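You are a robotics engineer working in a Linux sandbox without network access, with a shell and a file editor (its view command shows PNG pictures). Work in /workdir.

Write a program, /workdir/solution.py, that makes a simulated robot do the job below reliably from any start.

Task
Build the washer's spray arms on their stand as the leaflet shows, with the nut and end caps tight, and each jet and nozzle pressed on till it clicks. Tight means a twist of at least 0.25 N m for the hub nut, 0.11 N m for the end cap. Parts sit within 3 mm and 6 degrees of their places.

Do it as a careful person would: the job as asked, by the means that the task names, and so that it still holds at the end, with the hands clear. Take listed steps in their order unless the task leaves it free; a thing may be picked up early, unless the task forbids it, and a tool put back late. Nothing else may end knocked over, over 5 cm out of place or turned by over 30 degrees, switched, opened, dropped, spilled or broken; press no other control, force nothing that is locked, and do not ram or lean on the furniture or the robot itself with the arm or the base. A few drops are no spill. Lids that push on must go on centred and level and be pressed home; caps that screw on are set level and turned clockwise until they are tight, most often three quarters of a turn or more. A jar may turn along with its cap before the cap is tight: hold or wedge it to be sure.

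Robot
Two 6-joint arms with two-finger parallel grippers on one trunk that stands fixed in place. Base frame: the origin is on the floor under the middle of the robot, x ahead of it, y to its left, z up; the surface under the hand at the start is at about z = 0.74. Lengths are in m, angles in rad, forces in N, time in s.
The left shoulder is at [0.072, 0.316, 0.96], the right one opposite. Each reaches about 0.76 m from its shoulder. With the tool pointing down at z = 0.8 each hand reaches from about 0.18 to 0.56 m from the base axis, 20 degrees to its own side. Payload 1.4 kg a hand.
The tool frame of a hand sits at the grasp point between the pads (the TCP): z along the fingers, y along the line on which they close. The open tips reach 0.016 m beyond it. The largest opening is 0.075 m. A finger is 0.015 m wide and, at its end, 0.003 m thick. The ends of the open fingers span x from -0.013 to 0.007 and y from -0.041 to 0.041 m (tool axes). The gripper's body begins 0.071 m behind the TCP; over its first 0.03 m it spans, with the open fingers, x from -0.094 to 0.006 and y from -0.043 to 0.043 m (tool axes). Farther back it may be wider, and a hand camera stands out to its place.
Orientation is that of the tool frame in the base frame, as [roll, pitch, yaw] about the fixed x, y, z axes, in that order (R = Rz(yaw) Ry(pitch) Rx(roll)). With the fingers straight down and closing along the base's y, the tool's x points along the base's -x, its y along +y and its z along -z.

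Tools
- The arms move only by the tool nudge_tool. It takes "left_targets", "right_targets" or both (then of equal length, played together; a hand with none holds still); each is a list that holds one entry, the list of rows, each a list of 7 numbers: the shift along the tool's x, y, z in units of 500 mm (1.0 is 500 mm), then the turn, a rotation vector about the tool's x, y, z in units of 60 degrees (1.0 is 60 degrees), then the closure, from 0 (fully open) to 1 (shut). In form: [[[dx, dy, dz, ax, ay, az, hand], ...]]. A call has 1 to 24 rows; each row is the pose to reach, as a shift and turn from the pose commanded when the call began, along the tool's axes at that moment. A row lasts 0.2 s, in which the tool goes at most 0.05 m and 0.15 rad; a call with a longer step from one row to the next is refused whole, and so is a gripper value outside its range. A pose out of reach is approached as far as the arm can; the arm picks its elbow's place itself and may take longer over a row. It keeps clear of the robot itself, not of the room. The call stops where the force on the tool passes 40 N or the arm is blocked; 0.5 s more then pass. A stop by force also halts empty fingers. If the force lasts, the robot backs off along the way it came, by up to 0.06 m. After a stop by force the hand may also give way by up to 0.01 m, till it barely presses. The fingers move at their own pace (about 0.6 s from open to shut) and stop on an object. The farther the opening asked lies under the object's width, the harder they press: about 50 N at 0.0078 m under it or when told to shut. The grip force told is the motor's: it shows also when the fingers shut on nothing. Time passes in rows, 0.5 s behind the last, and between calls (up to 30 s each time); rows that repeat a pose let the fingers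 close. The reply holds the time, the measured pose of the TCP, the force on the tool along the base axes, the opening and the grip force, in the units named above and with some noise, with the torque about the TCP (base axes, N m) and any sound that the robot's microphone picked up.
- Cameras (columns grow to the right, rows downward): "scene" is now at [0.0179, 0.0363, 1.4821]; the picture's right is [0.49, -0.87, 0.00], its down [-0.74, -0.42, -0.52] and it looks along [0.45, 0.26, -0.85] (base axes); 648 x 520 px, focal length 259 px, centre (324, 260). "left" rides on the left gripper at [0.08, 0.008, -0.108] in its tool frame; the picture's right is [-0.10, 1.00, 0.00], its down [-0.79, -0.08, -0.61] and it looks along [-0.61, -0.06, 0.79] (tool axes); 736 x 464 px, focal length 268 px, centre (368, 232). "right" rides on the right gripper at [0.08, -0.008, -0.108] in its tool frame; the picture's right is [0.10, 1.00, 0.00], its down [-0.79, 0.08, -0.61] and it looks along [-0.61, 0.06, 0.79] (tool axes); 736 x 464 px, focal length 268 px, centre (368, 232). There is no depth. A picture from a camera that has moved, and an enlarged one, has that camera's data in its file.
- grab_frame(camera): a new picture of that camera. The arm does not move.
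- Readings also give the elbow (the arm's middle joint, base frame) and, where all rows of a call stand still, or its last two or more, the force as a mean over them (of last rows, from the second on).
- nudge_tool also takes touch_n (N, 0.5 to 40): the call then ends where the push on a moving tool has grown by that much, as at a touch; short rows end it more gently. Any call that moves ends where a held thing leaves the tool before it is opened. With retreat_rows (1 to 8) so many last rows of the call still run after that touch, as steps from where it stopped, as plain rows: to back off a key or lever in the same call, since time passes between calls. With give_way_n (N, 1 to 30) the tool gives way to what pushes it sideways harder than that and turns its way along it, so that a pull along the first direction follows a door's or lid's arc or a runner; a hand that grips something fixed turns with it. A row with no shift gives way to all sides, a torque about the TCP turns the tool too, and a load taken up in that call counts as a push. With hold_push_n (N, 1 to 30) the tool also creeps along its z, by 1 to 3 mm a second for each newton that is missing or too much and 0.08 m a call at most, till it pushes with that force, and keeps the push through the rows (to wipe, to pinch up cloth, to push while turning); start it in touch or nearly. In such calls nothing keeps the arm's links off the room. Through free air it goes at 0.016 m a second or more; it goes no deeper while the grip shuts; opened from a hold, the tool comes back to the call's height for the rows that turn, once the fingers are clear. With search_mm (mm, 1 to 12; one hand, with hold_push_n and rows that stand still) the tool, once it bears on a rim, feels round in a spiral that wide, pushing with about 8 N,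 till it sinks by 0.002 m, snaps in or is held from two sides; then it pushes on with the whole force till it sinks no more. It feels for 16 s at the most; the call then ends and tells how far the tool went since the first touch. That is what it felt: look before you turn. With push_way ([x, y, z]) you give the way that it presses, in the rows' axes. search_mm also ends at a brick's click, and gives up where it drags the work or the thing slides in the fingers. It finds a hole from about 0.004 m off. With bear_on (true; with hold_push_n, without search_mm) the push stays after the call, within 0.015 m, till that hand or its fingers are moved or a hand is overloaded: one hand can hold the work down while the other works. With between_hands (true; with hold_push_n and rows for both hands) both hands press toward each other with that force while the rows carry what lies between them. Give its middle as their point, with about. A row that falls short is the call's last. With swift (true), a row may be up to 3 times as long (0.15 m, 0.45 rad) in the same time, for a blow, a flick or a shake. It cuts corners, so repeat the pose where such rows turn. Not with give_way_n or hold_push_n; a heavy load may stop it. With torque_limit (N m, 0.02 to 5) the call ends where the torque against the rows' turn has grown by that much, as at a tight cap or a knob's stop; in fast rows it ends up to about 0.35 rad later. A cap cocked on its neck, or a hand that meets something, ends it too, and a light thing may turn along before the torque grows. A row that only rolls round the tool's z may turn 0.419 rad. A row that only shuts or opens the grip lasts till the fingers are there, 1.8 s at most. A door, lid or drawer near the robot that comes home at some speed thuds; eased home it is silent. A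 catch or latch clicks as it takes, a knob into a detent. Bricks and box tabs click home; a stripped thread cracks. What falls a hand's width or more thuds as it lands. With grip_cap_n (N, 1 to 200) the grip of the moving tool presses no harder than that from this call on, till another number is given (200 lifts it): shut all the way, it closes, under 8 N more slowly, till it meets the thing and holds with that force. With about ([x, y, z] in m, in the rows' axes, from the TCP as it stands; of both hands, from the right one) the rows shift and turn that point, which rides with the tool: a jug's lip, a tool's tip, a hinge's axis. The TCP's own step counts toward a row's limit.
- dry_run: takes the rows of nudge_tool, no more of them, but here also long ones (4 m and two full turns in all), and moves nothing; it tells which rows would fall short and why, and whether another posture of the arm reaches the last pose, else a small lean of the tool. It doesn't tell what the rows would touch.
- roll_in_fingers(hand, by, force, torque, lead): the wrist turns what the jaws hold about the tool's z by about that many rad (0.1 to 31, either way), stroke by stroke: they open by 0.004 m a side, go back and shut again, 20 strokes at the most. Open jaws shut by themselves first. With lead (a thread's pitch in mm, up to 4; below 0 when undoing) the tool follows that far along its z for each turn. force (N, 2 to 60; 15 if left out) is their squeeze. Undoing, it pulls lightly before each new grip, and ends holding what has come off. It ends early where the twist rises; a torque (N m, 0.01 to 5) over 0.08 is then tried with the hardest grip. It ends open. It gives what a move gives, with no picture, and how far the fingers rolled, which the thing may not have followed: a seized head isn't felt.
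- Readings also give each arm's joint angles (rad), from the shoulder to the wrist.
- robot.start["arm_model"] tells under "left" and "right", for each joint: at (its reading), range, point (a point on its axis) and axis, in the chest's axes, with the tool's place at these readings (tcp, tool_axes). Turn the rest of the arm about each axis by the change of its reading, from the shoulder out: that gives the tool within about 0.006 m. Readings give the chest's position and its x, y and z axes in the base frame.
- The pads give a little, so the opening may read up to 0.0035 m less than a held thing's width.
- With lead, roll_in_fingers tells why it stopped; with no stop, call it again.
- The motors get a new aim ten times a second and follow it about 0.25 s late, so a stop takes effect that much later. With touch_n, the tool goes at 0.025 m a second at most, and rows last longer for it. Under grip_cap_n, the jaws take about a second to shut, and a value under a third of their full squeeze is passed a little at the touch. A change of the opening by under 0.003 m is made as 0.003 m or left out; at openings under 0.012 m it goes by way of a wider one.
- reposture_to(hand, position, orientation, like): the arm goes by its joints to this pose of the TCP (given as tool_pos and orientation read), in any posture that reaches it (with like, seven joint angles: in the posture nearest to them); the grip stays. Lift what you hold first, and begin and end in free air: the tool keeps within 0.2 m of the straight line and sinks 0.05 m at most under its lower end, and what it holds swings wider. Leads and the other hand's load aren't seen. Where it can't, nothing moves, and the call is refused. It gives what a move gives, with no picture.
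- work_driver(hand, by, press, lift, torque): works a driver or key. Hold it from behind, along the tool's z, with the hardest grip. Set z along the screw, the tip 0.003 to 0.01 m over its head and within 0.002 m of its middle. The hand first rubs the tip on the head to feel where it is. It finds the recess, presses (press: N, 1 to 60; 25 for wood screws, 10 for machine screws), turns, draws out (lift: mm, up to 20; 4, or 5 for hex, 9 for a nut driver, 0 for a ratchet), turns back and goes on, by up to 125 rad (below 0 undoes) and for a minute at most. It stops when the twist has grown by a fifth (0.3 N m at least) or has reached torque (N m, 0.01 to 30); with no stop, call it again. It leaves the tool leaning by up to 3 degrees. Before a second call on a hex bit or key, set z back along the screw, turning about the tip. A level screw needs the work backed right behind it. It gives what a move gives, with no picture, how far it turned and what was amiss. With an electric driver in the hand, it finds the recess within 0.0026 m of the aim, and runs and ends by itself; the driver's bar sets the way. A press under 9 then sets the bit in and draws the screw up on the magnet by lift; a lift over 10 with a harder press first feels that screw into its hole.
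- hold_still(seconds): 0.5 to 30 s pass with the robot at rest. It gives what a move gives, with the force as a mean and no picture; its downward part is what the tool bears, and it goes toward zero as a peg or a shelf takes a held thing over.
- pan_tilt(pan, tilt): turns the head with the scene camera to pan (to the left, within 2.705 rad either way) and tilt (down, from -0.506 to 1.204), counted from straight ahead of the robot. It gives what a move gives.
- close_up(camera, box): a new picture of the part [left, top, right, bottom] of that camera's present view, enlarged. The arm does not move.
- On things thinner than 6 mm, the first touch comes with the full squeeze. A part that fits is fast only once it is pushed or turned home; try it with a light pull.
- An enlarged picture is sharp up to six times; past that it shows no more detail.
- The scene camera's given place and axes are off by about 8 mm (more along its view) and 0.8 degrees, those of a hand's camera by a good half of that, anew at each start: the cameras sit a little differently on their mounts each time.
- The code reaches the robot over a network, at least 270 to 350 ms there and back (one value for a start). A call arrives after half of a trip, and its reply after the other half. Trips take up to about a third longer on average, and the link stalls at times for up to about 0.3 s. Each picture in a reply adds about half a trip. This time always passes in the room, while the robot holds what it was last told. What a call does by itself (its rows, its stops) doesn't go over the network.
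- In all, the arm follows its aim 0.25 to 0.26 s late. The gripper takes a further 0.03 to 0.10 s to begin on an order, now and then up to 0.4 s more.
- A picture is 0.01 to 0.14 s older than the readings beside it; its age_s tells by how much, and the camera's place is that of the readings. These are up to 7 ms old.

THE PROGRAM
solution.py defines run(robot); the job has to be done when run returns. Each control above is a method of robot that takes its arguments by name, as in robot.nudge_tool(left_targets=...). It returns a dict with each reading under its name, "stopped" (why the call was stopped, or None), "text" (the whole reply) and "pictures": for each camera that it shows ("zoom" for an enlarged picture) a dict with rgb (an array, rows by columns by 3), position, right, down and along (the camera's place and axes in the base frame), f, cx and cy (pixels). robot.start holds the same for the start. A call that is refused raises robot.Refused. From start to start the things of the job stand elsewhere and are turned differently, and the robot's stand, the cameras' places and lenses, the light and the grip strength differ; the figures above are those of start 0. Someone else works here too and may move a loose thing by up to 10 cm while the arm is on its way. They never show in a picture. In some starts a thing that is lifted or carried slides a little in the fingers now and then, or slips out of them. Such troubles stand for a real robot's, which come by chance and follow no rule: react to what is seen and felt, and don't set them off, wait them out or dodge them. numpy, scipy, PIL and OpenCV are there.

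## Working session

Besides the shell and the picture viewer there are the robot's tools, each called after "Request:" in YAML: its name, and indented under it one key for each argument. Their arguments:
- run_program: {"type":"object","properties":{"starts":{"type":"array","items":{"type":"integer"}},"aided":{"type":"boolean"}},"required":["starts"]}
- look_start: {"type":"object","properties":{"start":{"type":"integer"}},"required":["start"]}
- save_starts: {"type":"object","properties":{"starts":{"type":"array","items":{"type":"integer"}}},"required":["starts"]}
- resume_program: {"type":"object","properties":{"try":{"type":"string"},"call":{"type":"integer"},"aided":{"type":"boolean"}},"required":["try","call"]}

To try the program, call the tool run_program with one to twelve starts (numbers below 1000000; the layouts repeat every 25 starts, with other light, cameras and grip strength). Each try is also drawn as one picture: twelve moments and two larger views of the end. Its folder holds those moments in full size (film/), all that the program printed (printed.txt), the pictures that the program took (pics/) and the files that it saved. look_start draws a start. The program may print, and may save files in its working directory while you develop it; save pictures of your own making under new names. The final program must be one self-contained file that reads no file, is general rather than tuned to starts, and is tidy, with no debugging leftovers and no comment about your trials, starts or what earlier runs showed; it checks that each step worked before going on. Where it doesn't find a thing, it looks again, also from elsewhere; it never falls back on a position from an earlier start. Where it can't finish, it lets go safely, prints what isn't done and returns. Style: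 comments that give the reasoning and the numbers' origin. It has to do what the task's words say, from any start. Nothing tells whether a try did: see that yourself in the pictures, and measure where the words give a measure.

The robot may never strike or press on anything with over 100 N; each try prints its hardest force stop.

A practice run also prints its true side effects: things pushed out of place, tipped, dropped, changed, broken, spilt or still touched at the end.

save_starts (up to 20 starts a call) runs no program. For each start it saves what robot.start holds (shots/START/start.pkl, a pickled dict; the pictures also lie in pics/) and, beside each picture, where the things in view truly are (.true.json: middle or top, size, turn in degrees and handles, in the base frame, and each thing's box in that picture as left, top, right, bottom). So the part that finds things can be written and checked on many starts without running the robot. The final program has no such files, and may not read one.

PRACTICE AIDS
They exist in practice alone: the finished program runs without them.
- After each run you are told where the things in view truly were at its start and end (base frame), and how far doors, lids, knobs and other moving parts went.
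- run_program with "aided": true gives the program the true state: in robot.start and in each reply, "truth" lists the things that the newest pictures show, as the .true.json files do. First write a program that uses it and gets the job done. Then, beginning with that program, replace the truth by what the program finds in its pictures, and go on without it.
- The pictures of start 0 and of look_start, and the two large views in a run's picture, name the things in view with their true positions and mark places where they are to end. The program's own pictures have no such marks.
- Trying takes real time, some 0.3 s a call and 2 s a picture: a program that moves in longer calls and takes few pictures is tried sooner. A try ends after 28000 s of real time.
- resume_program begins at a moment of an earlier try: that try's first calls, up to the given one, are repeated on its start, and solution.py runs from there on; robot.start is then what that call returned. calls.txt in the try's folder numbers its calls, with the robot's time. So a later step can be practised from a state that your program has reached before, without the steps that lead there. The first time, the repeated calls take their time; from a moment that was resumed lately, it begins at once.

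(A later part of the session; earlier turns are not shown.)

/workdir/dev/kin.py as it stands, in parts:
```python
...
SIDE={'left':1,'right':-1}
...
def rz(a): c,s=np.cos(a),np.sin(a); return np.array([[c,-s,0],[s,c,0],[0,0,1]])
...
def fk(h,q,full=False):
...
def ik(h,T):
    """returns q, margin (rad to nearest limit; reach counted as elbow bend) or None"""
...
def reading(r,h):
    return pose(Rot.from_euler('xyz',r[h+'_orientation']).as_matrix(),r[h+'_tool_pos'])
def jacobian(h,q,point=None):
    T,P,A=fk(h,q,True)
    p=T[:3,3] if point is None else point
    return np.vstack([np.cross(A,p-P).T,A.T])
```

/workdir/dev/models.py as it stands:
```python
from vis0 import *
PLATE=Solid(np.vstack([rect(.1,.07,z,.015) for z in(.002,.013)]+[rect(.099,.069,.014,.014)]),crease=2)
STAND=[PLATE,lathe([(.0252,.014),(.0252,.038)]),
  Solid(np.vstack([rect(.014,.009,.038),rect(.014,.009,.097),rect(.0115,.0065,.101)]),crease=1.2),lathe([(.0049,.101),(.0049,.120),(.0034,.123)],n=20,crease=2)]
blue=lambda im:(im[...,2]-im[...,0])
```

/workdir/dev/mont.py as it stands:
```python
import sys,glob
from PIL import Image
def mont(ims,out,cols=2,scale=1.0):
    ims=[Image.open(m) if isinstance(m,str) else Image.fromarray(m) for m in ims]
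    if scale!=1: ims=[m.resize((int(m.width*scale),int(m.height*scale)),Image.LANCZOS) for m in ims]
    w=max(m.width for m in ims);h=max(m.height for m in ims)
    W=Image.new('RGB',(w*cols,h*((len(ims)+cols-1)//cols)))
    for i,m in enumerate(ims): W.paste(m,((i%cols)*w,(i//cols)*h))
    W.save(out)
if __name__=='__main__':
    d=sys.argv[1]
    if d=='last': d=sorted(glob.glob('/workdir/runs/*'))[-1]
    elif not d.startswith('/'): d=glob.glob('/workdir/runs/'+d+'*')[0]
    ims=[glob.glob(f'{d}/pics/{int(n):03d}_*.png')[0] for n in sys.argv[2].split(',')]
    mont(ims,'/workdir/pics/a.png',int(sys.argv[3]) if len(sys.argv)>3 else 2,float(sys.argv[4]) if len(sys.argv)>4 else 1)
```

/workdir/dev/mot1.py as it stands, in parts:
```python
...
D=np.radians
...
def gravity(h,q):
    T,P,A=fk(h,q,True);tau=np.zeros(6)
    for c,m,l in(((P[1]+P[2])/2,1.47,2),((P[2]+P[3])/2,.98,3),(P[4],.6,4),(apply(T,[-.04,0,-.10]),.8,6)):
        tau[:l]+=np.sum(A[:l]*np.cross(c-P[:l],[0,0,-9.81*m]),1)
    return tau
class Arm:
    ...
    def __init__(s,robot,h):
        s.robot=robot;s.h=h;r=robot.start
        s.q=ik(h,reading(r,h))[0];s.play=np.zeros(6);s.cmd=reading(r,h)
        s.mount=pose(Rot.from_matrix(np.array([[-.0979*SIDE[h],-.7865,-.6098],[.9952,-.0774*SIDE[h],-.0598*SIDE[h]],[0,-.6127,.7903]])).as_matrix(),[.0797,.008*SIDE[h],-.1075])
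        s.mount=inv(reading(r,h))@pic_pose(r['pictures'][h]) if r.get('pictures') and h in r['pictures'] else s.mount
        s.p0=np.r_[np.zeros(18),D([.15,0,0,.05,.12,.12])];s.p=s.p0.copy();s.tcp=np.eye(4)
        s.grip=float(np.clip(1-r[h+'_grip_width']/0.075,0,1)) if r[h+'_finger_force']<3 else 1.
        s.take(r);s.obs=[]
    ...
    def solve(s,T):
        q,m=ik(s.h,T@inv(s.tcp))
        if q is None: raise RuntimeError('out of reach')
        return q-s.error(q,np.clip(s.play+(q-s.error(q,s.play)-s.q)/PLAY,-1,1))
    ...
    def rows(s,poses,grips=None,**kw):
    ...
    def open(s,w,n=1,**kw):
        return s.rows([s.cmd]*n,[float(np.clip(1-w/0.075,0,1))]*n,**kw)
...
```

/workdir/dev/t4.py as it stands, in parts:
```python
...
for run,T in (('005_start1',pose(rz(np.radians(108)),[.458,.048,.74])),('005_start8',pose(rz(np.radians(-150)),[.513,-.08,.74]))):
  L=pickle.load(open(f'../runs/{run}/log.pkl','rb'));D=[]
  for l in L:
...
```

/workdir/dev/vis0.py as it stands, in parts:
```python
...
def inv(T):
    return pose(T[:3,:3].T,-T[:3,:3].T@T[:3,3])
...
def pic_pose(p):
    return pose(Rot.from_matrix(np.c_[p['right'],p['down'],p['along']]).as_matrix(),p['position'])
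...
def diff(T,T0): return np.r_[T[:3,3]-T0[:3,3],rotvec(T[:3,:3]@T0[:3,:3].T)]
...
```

```bash
cd /workdir/dev
cat > t7.py <<'E'
import pickle,sys
from models import *
from mot1 import gravity,D
np.set_printoptions(precision=2,suppress=True,linewidth=190)
out=pickle.load(open('cal.pkl','rb'))
for run,DD in out.items():
  L=pickle.load(open(f'../runs/{run}/log.pkl','rb'));st=pickle.load(open(f'../shots/{run[9:]}/start.pkl','rb'))
  for h in SIDE:
    mount=inv(reading(st,h))@pic_pose(st['pictures'][h])
    play=np.zeros(6);q0=ik(h,reading(st,h))[0];PL=[]
    for l in L:
        if l['name']=='nudge': q=ik(h,reading(l['r'],h))[0]
        elif l['cam']==h: q=ik(h,pic_pose(l['pic'])@inv(mount))[0]
        else: continue
        if l['name']=='nudge': play=np.clip(play+(q-q0)/D(.15),-1,1);q0=q
        else: PL.append((q,play))
    d=[(x,*pl) for x,pl in zip([x for x in DD if x['cam']==h],PL) if x['q']>.8]
    S=d[0][0]['T0'];rows=[]
    for x,q,play in d:
        T,P,A=fk(h,q,True);cam=x['camT'];Tt=cam@inv(x['T'])@S   # true camera
        e=diff(Tt@inv(cam)@S,S)  # world twist at the stand
        Jq=jacobian(h,q,S[:3,3])
        def six(R,p): return np.vstack([np.c_[R,np.cross(R.T,S[:3,3]-p).T],np.c_[0*R,R]])
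        g=gravity(h,q);Rf=rz(q[0])
        B={'off':(Jq,[.035]*6),'mount':(six(T[:3,:3],cam[:3,3]),[.006]*3+[.006]*3),'stand':(-np.eye(6)[:,[0,1,5]],[.0003,.0003,.005]),
           'play':(-Jq*play,[.003]*6),'sag':(Jq*g,[1e-5,.002,.002,.01,.01,.01]),'gsign':(Jq*np.tanh(g/.03),[1e-5,1e-5,1e-5,.005,.005,.005]),
           'base':(six(np.eye(3),P[0]),[.005]*3+[.02,.02,1e-5]),'scale':(Jq*(q-[0,0,1.6,.8,0,0]),[.02]*6),
           'tcprot':(six(T[:3,:3],T[:3,3])[:,3:],[.03]*3),'wrot':(six(np.eye(3),T[:3,3])[:,3:],[.03]*3),
           'sin2':(np.c_[Jq*np.sin(2*q),Jq*np.cos(2*q)],[.005]*12),
           'skew':(np.hstack([six(np.c_[A[j],np.cross(A[j],A[j-1 if j in(1,4,5) else 0]),np.cross(A[j],np.cross(A[j],A[j-1 if j in(1,4,5) else 0]))],P[j])[:,4:] for j in range(1,6)]),[.01]*10)}
        rows.append((e,B,np.linalg.inv(np.linalg.cholesky(np.linalg.inv(x['H'])+np.diag([.0002**2]*3+[.0005**2]*3))),diff(Tt@inv(mount),T)))
    print(run,h,'tcp err',np.mean([r[3] for r in rows],0)*[1e3,1e3,1e3,57,57,57],np.std([r[3] for r in rows],0)*[1e3,1e3,1e3,57,57,57])
    for ex in ([],['gsign'],['base'],['scale'],['tcprot'],['wrot'],['sin2'],['skew']):
        use=['off','mount','stand','play','sag']+ex
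        sig=np.concatenate([rows[0][1][k][1] for k in use]);A=np.vstack([W@np.hstack([B[k][0] for k in use]) for e,B,W,_ in rows])*sig;y=np.concatenate([W@e for e,B,W,_ in rows])
        w=np.ones(len(y))
        for it in range(3):
            z=np.linalg.solve(A.T@(A*w[:,None])+np.eye(len(sig)),A.T@(y*w));r=y-A@z;w=np.repeat(1/(1+(r.reshape(-1,6)**2).sum(1)/50),6)
        p=z*sig
        print('  ',ex,'chi',np.sqrt(np.median((r.reshape(-1,6)**2).mean(1))).round(2),'yaw',np.degrees(p[14]).round(2),np.degrees(p[27:] if ex else p[:6]))
E
python t7.py
```

```text
005_start1 left tcp err [ 5.05  2.82  2.81  2.16 -0.16 -1.49] [11.66  8.    7.96  1.46  2.35  1.88]
   [] chi 9.63 yaw -0.51 [-1.    1.89  4.92 -3.08 -0.57  2.07]
   ['gsign'] chi 8.35 yaw -0.22 [ 0.   -0.    0.   -0.88  0.17  1.73]
   ['base'] chi 7.42 yaw 0.09 [ 0.85 -0.36  0.21 -1.45  1.39 -0.  ]
   ['scale'] chi 8.81 yaw -0.44 [-1.29 -1.12 -1.79 -3.27  0.34 -0.83]
   ['tcprot'] chi 10.36 yaw -0.43 [-3.23  2.08  0.57]
   ['wrot'] chi 7.63 yaw 0.28 [-1.71  1.08  2.3 ]
   ['sin2'] chi 6.94 yaw -0.26 [ 0.39  1.14  0.74 -1.92  0.07 -0.76 -1.42 -0.21 -0.7   1.08 -0.52 -0.39]
   ['skew'] chi 8.6 yaw -0.2 [ 0.23  0.31 -0.66 -1.28 -1.88  1.43 -1.43 -2.45  0.95  0.26]
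005_start1 right tcp err [ 3.73 11.74 -6.58  1.13 -1.4  -1.62] [14.47  8.37  5.75  1.89  1.37  1.05]
   [] chi 6.77 yaw -0.42 [ 0.   -1.41 -1.39  1.41  0.17  1.81]
   ['gsign'] chi 6.19 yaw -0.5 [ 0.   -0.   -0.   -0.1   0.2  -0.99]
   ['base'] chi 6.04 yaw -0.07 [-0.04 -0.21 -0.12 -0.31 -0.26  0.  ]
   ['scale'] chi 5.22 yaw -0.42 [ 0.31 -2.32 -2.31 -1.83 -2.19  0.47]
   ['tcprot'] chi 6.62 yaw -0.46 [ 0.22 -3.19  0.34]
   ['wrot'] chi 6.53 yaw -0.45 [-0.57  0.32 -0.31]
   ['sin2'] chi 4.7 yaw -0.52 [-0.54 -0.1   1.04  1.28 -0.85  0.76 -0.36  0.04 -0.7   0.46 -0.02 -0.07]
   ['skew'] chi 6.19 yaw -0.71 [-1.63 -0.01  0.33  0.23  1.02 -0.22  1.06 -0.13 -0.89 -0.01]
005_start8 left tcp err [ -9.79  -3.91 -10.83   2.6   -1.47   0.37] [5.09 6.19 6.48 1.8  1.45 0.65]
   [] chi 5.55 yaw 0.52 [ 0.5  -3.5  -1.37  0.33  0.56  0.87]
   ['gsign'] chi 5.9 yaw 0.34 [ 0.   -0.   -0.    0.39  0.18  1.62]
   ['base'] chi 3.89 yaw -0.33 [-0.5  -0.24 -0.41  2.94 -1.85  0.  ]
   ['scale'] chi 5.76 yaw 0.41 [ 0.25 -1.67  0.16  2.27  0.9  -0.19]
   ['tcprot'] chi 5.72 yaw 0.64 [-3.16 -1.48  0.77]
   ['wrot'] chi 4.55 yaw -0.85 [ 3.87 -3.38 -1.65]
   ['sin2'] chi 4.73 yaw 0.59 [-1.25 -0.69 -0.63  0.25  0.52 -0.3   0.63  0.69  0.03 -1.73 -0.86 -0.42]
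   ['skew'] chi 4.33 yaw 1.17 [ 3.18 -0.7  -1.62  3.53  0.22 -2.06 -0.44  3.02  1.24 -0.11]
005_start8 right tcp err [-2.77 -1.5   2.93  0.16  1.17 -3.65] [ 6.37 11.24  3.59  0.85  1.34  0.88]
   [] chi 6.15 yaw 0.99 [-0.44  0.96  2.46 -0.52  0.29  2.41]
   ['gsign'] chi 6.23 yaw 1.03 [ 0.    0.    0.   -0.06 -0.08 -0.64]
   ['base'] chi 5.82 yaw 0.27 [ 0.5   0.77 -0.08 -0.47  0.12 -0.  ]
   ['scale'] chi 5.7 yaw 1.18 [-1.26  0.44  0.11 -0.16  1.64  0.2 ]
   ['tcprot'] chi 6.16 yaw 0.99 [-0.78  0.44  1.03]
   ['wrot'] chi 5.84 yaw 1.35 [-0.63 -1.01  1.56]
   ['sin2'] chi 5.45 yaw 1.03 [-0.93  0.07 -0.29  0.07  0.36  0.46  0.39 -0.04 -0.3   0.09  0.3  -0.16]
   ['skew'] chi 5.74 yaw 1.02 [-1.    0.12 -0.74 -0.88  1.91 -0.71 -0.14 -1.56  1.61 -0.04]
```

```bash
cd /workdir/dev; sed -i "s/Tt=cam@inv(x\['T'\])@S/Tt=S@inv(x['T'])@cam/" t7.py; python t7.py
```

```text
005_start1 left tcp err [-4.66  4.37 -1.67 -1.14  2.08  3.26] [5.1  6.45 4.77 0.85 0.65 0.8 ]
   [] chi 1.89 yaw 1.35 [ 1.65  0.38  0.14  0.9   1.64 -3.62]
   ['gsign'] chi 1.79 yaw 1.29 [ 0.    0.    0.    0.14  0.11 -0.15]
   ['base'] chi 1.18 yaw 0.21 [ 0.37  0.32 -0.19  0.25 -0.97  0.  ]
   ['scale'] chi 1.97 yaw 1.35 [-0.44  2.83  0.11  0.13 -0.44  0.02]
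   ['tcprot'] chi 1.89 yaw 1.35 [-0.31  0.02 -1.28]
   ['wrot'] chi 1.38 yaw 1.18 [ 0.33 -0.89 -0.11]
   ['sin2'] chi 1.5 yaw 1.27 [ 0.04 -0.34 -0.22  0.13 -0.35  0.12 -0.32  0.21  0.14 -0.26 -0.23  0.09]
   ['skew'] chi 1.61 yaw 1.47 [ 1.17 -0.19 -0.27 -0.15  0.   -0.02 -0.16  1.    0.81 -0.18]
005_start1 right tcp err [-8.6   7.13  7.78  2.25 -2.48  0.75] [2.93 2.96 2.76 0.39 0.61 0.29]
   [] chi 1.68 yaw 1.05 [ 0.68 -3.79  3.35 -4.6  -0.84 -1.04]
   ['gsign'] chi 1.7 yaw 1.04 [ 0.   -0.    0.    0.03  0.01  0.05]
   ['base'] chi 0.82 yaw 0.32 [-0.9  -0.01  0.1  -0.27 -0.67 -0.  ]
   ['scale'] chi 1.31 yaw 1.01 [ 1.22  2.03  0.58  0.94  0.01 -0.03]
   ['tcprot'] chi 1.68 yaw 1.05 [-0.1   0.41 -0.46]
   ['wrot'] chi 1.58 yaw 1.14 [-1.18  0.35 -0.11]
   ['sin2'] chi 1.25 yaw 1.04 [ 0.15  0.44 -0.22 -0.08 -0.01 -0.05 -0.64 -0.14  0.17 -0.44  0.29 -0.02]
   ['skew'] chi 1.53 yaw 0.96 [-0.43  0.06 -0.37 -0.59  0.08  0.69  0.36  0.78 -0.16  0.1 ]
005_start8 left tcp err [-7.08  6.56  0.14  2.01 -1.24  2.84] [5.34 5.15 3.67 0.59 0.73 0.55]
   [] chi 1.05 yaw 0.12 [-0.8  -0.77  0.32 -0.62 -3.4  -2.45]
   ['gsign'] chi 1.01 yaw 0.12 [ 0.   -0.    0.   -0.01  0.02  0.33]
   ['base'] chi 0.7 yaw -0.01 [-0.02 -0.04  0.17 -0.31 -1.09 -0.  ]
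   ['scale'] chi 0.95 yaw 0.15 [-0.27 -0.36  0.55  0.5  -0.46 -0.02]
   ['tcprot'] chi 1.05 yaw 0.12 [-0.25 -0.16 -1.19]
   ['wrot'] chi 0.83 yaw 0.05 [-0.05 -0.66  0.06]
   ['sin2'] chi 1.06 yaw 0.15 [-0.25  0.06 -0.16  0.08 -0.17 -0.06 -0.05  0.15  0.01 -0.03  0.03 -0.08]
   ['skew'] chi 0.96 yaw 0.29 [ 0.3  -0.12 -0.52  0.23  0.38 -0.5   0.13 -0.03  0.22  0.25]
005_start8 right tcp err [ 1.44 -2.72 -5.7  -1.71  1.49  3.3 ] [1.93 2.55 2.51 1.03 0.88 0.37]
   [] chi 1.57 yaw -0.4 [-0.53  1.05 -0.61  2.48 -0.37 -3.57]
   ['gsign'] chi 1.62 yaw -0.42 [ 0.    0.   -0.    0.04 -0.06 -0.12]
   ['base'] chi 1.03 yaw -0.06 [ 0.53  0.1  -0.48 -0.06 -0.42 -0.  ]
   ['scale'] chi 1.73 yaw -0.38 [-0.79 -0.34  0.05  0.04 -0.69  0.04]
   ['tcprot'] chi 1.57 yaw -0.4 [ 0.54 -0.16 -1.6 ]
   ['wrot'] chi 1.66 yaw -0.37 [ 0.11 -0.65  0.2 ]
   ['sin2'] chi 1.48 yaw -0.37 [-0.32 -0.14 -0.05  0.12 -0.27  0.05  0.36  0.32  0.12 -0.2   0.27  0.01]
   ['skew'] chi 1.66 yaw -0.43 [-0.62  0.03  0.63  0.39  0.05 -0.47  0.04 -0.48  0.36  0.02]
```

```bash
cd /workdir/dev; python - <<'E'
import pickle
from mont import mont
L=pickle.load(open('../runs/006_start1/log.pkl','rb'))
P=[l for l in L if l['name']=='pic' and 'thing' in l]
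L=pickle.load(open('../runs/007_start1/log.pkl','rb'))
Q=[l for l in L if l['name']=='pic' and 'thing' in l]
print([(i,l['thing']['name'],l['thing']['tilt']) for i,l in enumerate(Q)])
mont([P[i]['pic']['rgb'] for i in (3,5,6,8,9,11)],'../pics/a.png',2,1);mont([Q[i]['pic']['rgb'] for i in (1,3,7,10,11,15,17,19,20,21,23,25)],'../pics/b.png',3,.75)
E
```

```text
[(0, 'arm spacer', 0), (1, 'arm spacer', 0), (2, 'arm spacer', 0), (3, 'rinse arm', 0), (4, 'rinse arm', 0), (5, 'rinse arm', 0), (6, 'rinse arm', 0), (7, 'rinse arm', 0), (8, 'rinse arm', 0), (9, 'rinse arm', 0), (10, 'rinse arm', 0), (11, 'rinse arm', 0), (12, 'rinse arm', 0), (13, 'rinse arm', 0), (14, 'rinse arm', 0), (15, 'thrust washer', 0), (16, 'thrust washer', 0), (17, 'thrust washer', 0), (18, 'hub nut', 0), (19, 'hub nut', 0), (20, 'hub nut', 0), (21, 'rinse nozzle', 0), (22, 'rinse nozzle', 0), (23, 'rinse nozzle', 0), (24, 'rinse nozzle', 180), (25, 'rinse nozzle', 180), (26, 'rinse nozzle', 180)]
```

View /workdir/pics/a.png

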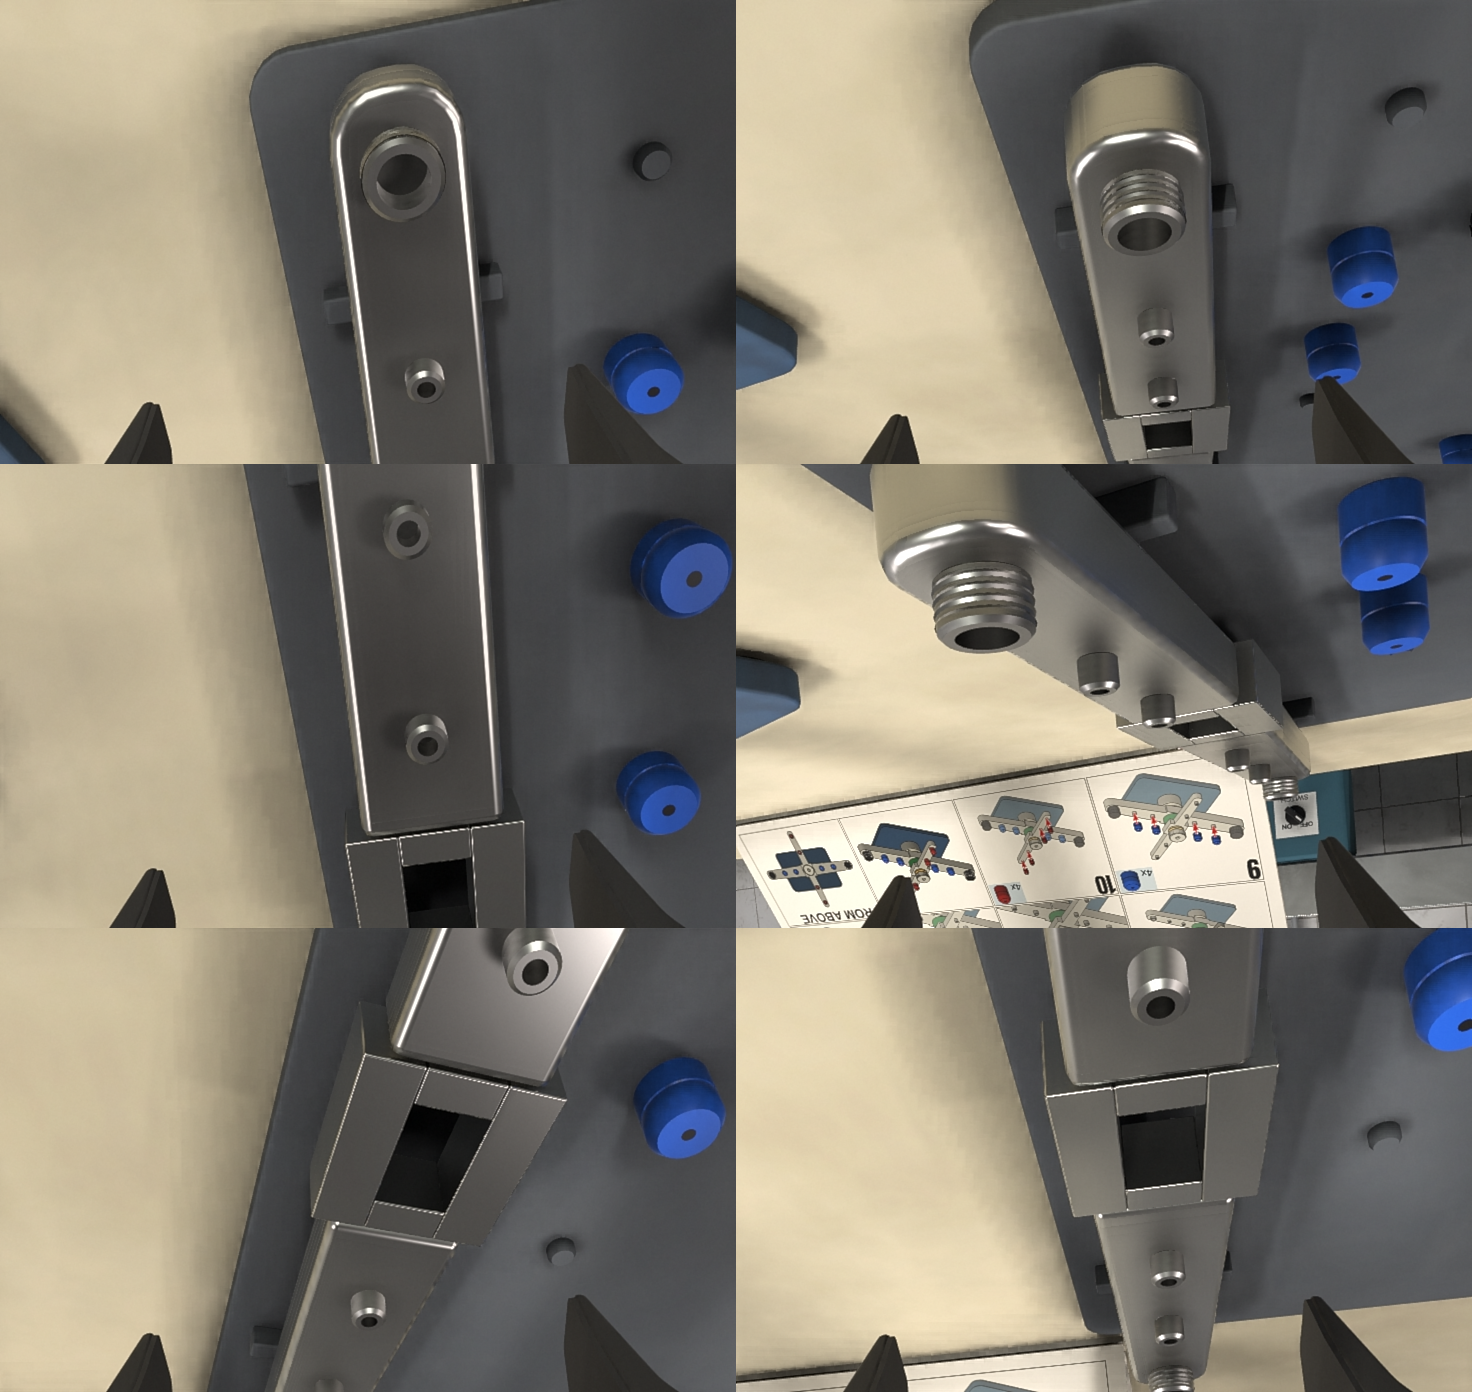

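View /workdir/pics/b.png

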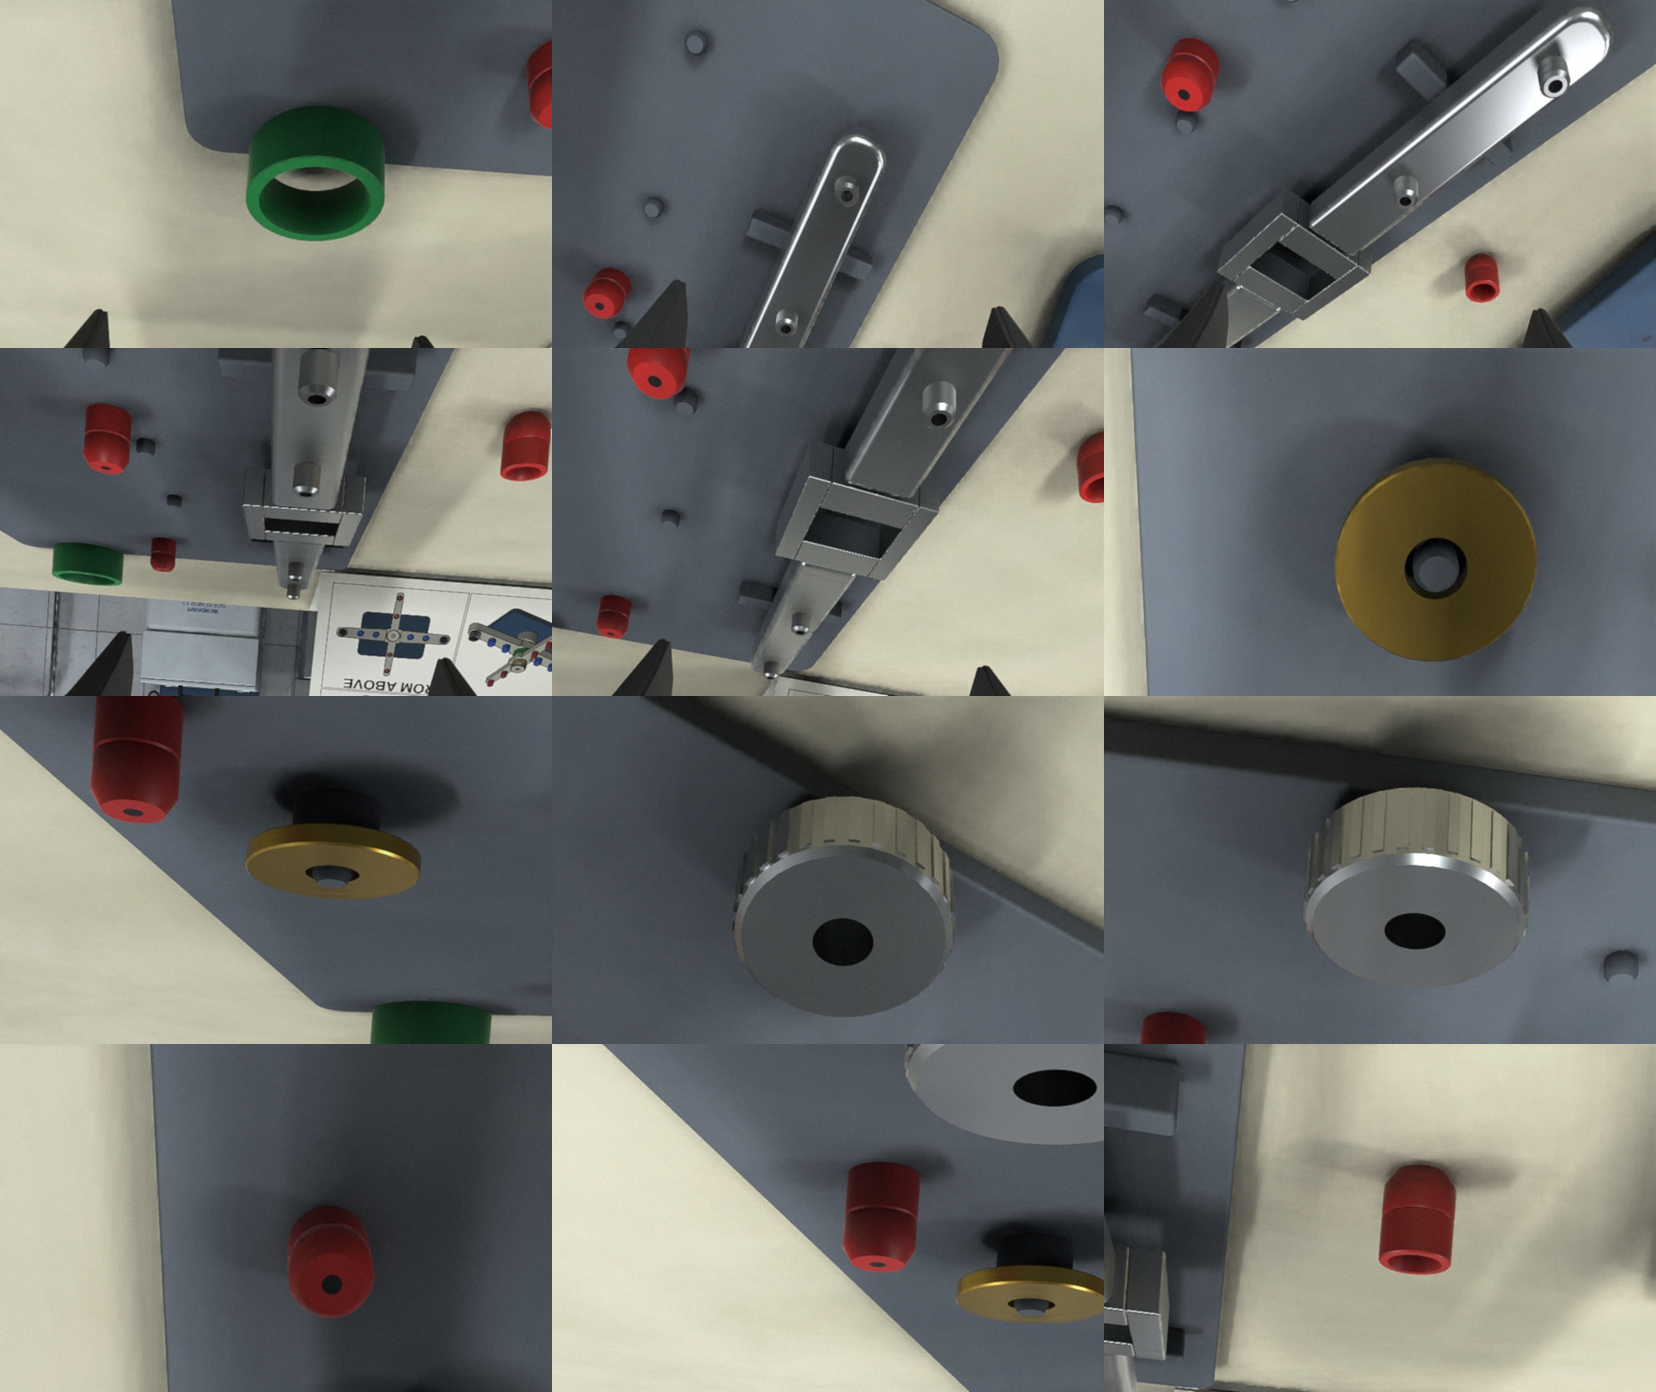

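```bash
cd /workdir; ls; ls dev runs; wc -l dev/*.py
```

```text
__pycache__
dev
pics
runs
shots
solution.py
start0
dev:
build.sh
cal.pkl
cal1.py
e1.py
e2.py
e3.py
e4.py
e5.py
kin.py
kin0.py
models.py
mont.py
mot0.py
mot1.py
out.txt
shape.py
t1.py
t2.py
t3.py
t4.py
t5.py
t6.py
t7.py
vis0.py

runs:
002_start0
003_start0
004_start0
005_start1
005_start8
006_start1
007_start1
   68 dev/cal1.py
   31 dev/e1.py
   30 dev/e2.py
   42 dev/e3.py
   27 dev/e4.py
   45 dev/e5.py
   55 dev/kin.py
   20 dev/kin0.py
    5 dev/models.py
   15 dev/mont.py
   55 dev/mot0.py
  104 dev/mot1.py
   34 dev/shape.py
   20 dev/t1.py
   20 dev/t2.py
   27 dev/t3.py
   17 dev/t4.py
   34 dev/t5.py
   15 dev/t6.py
   40 dev/t7.py
  131 dev/vis0.py
  835 total
```

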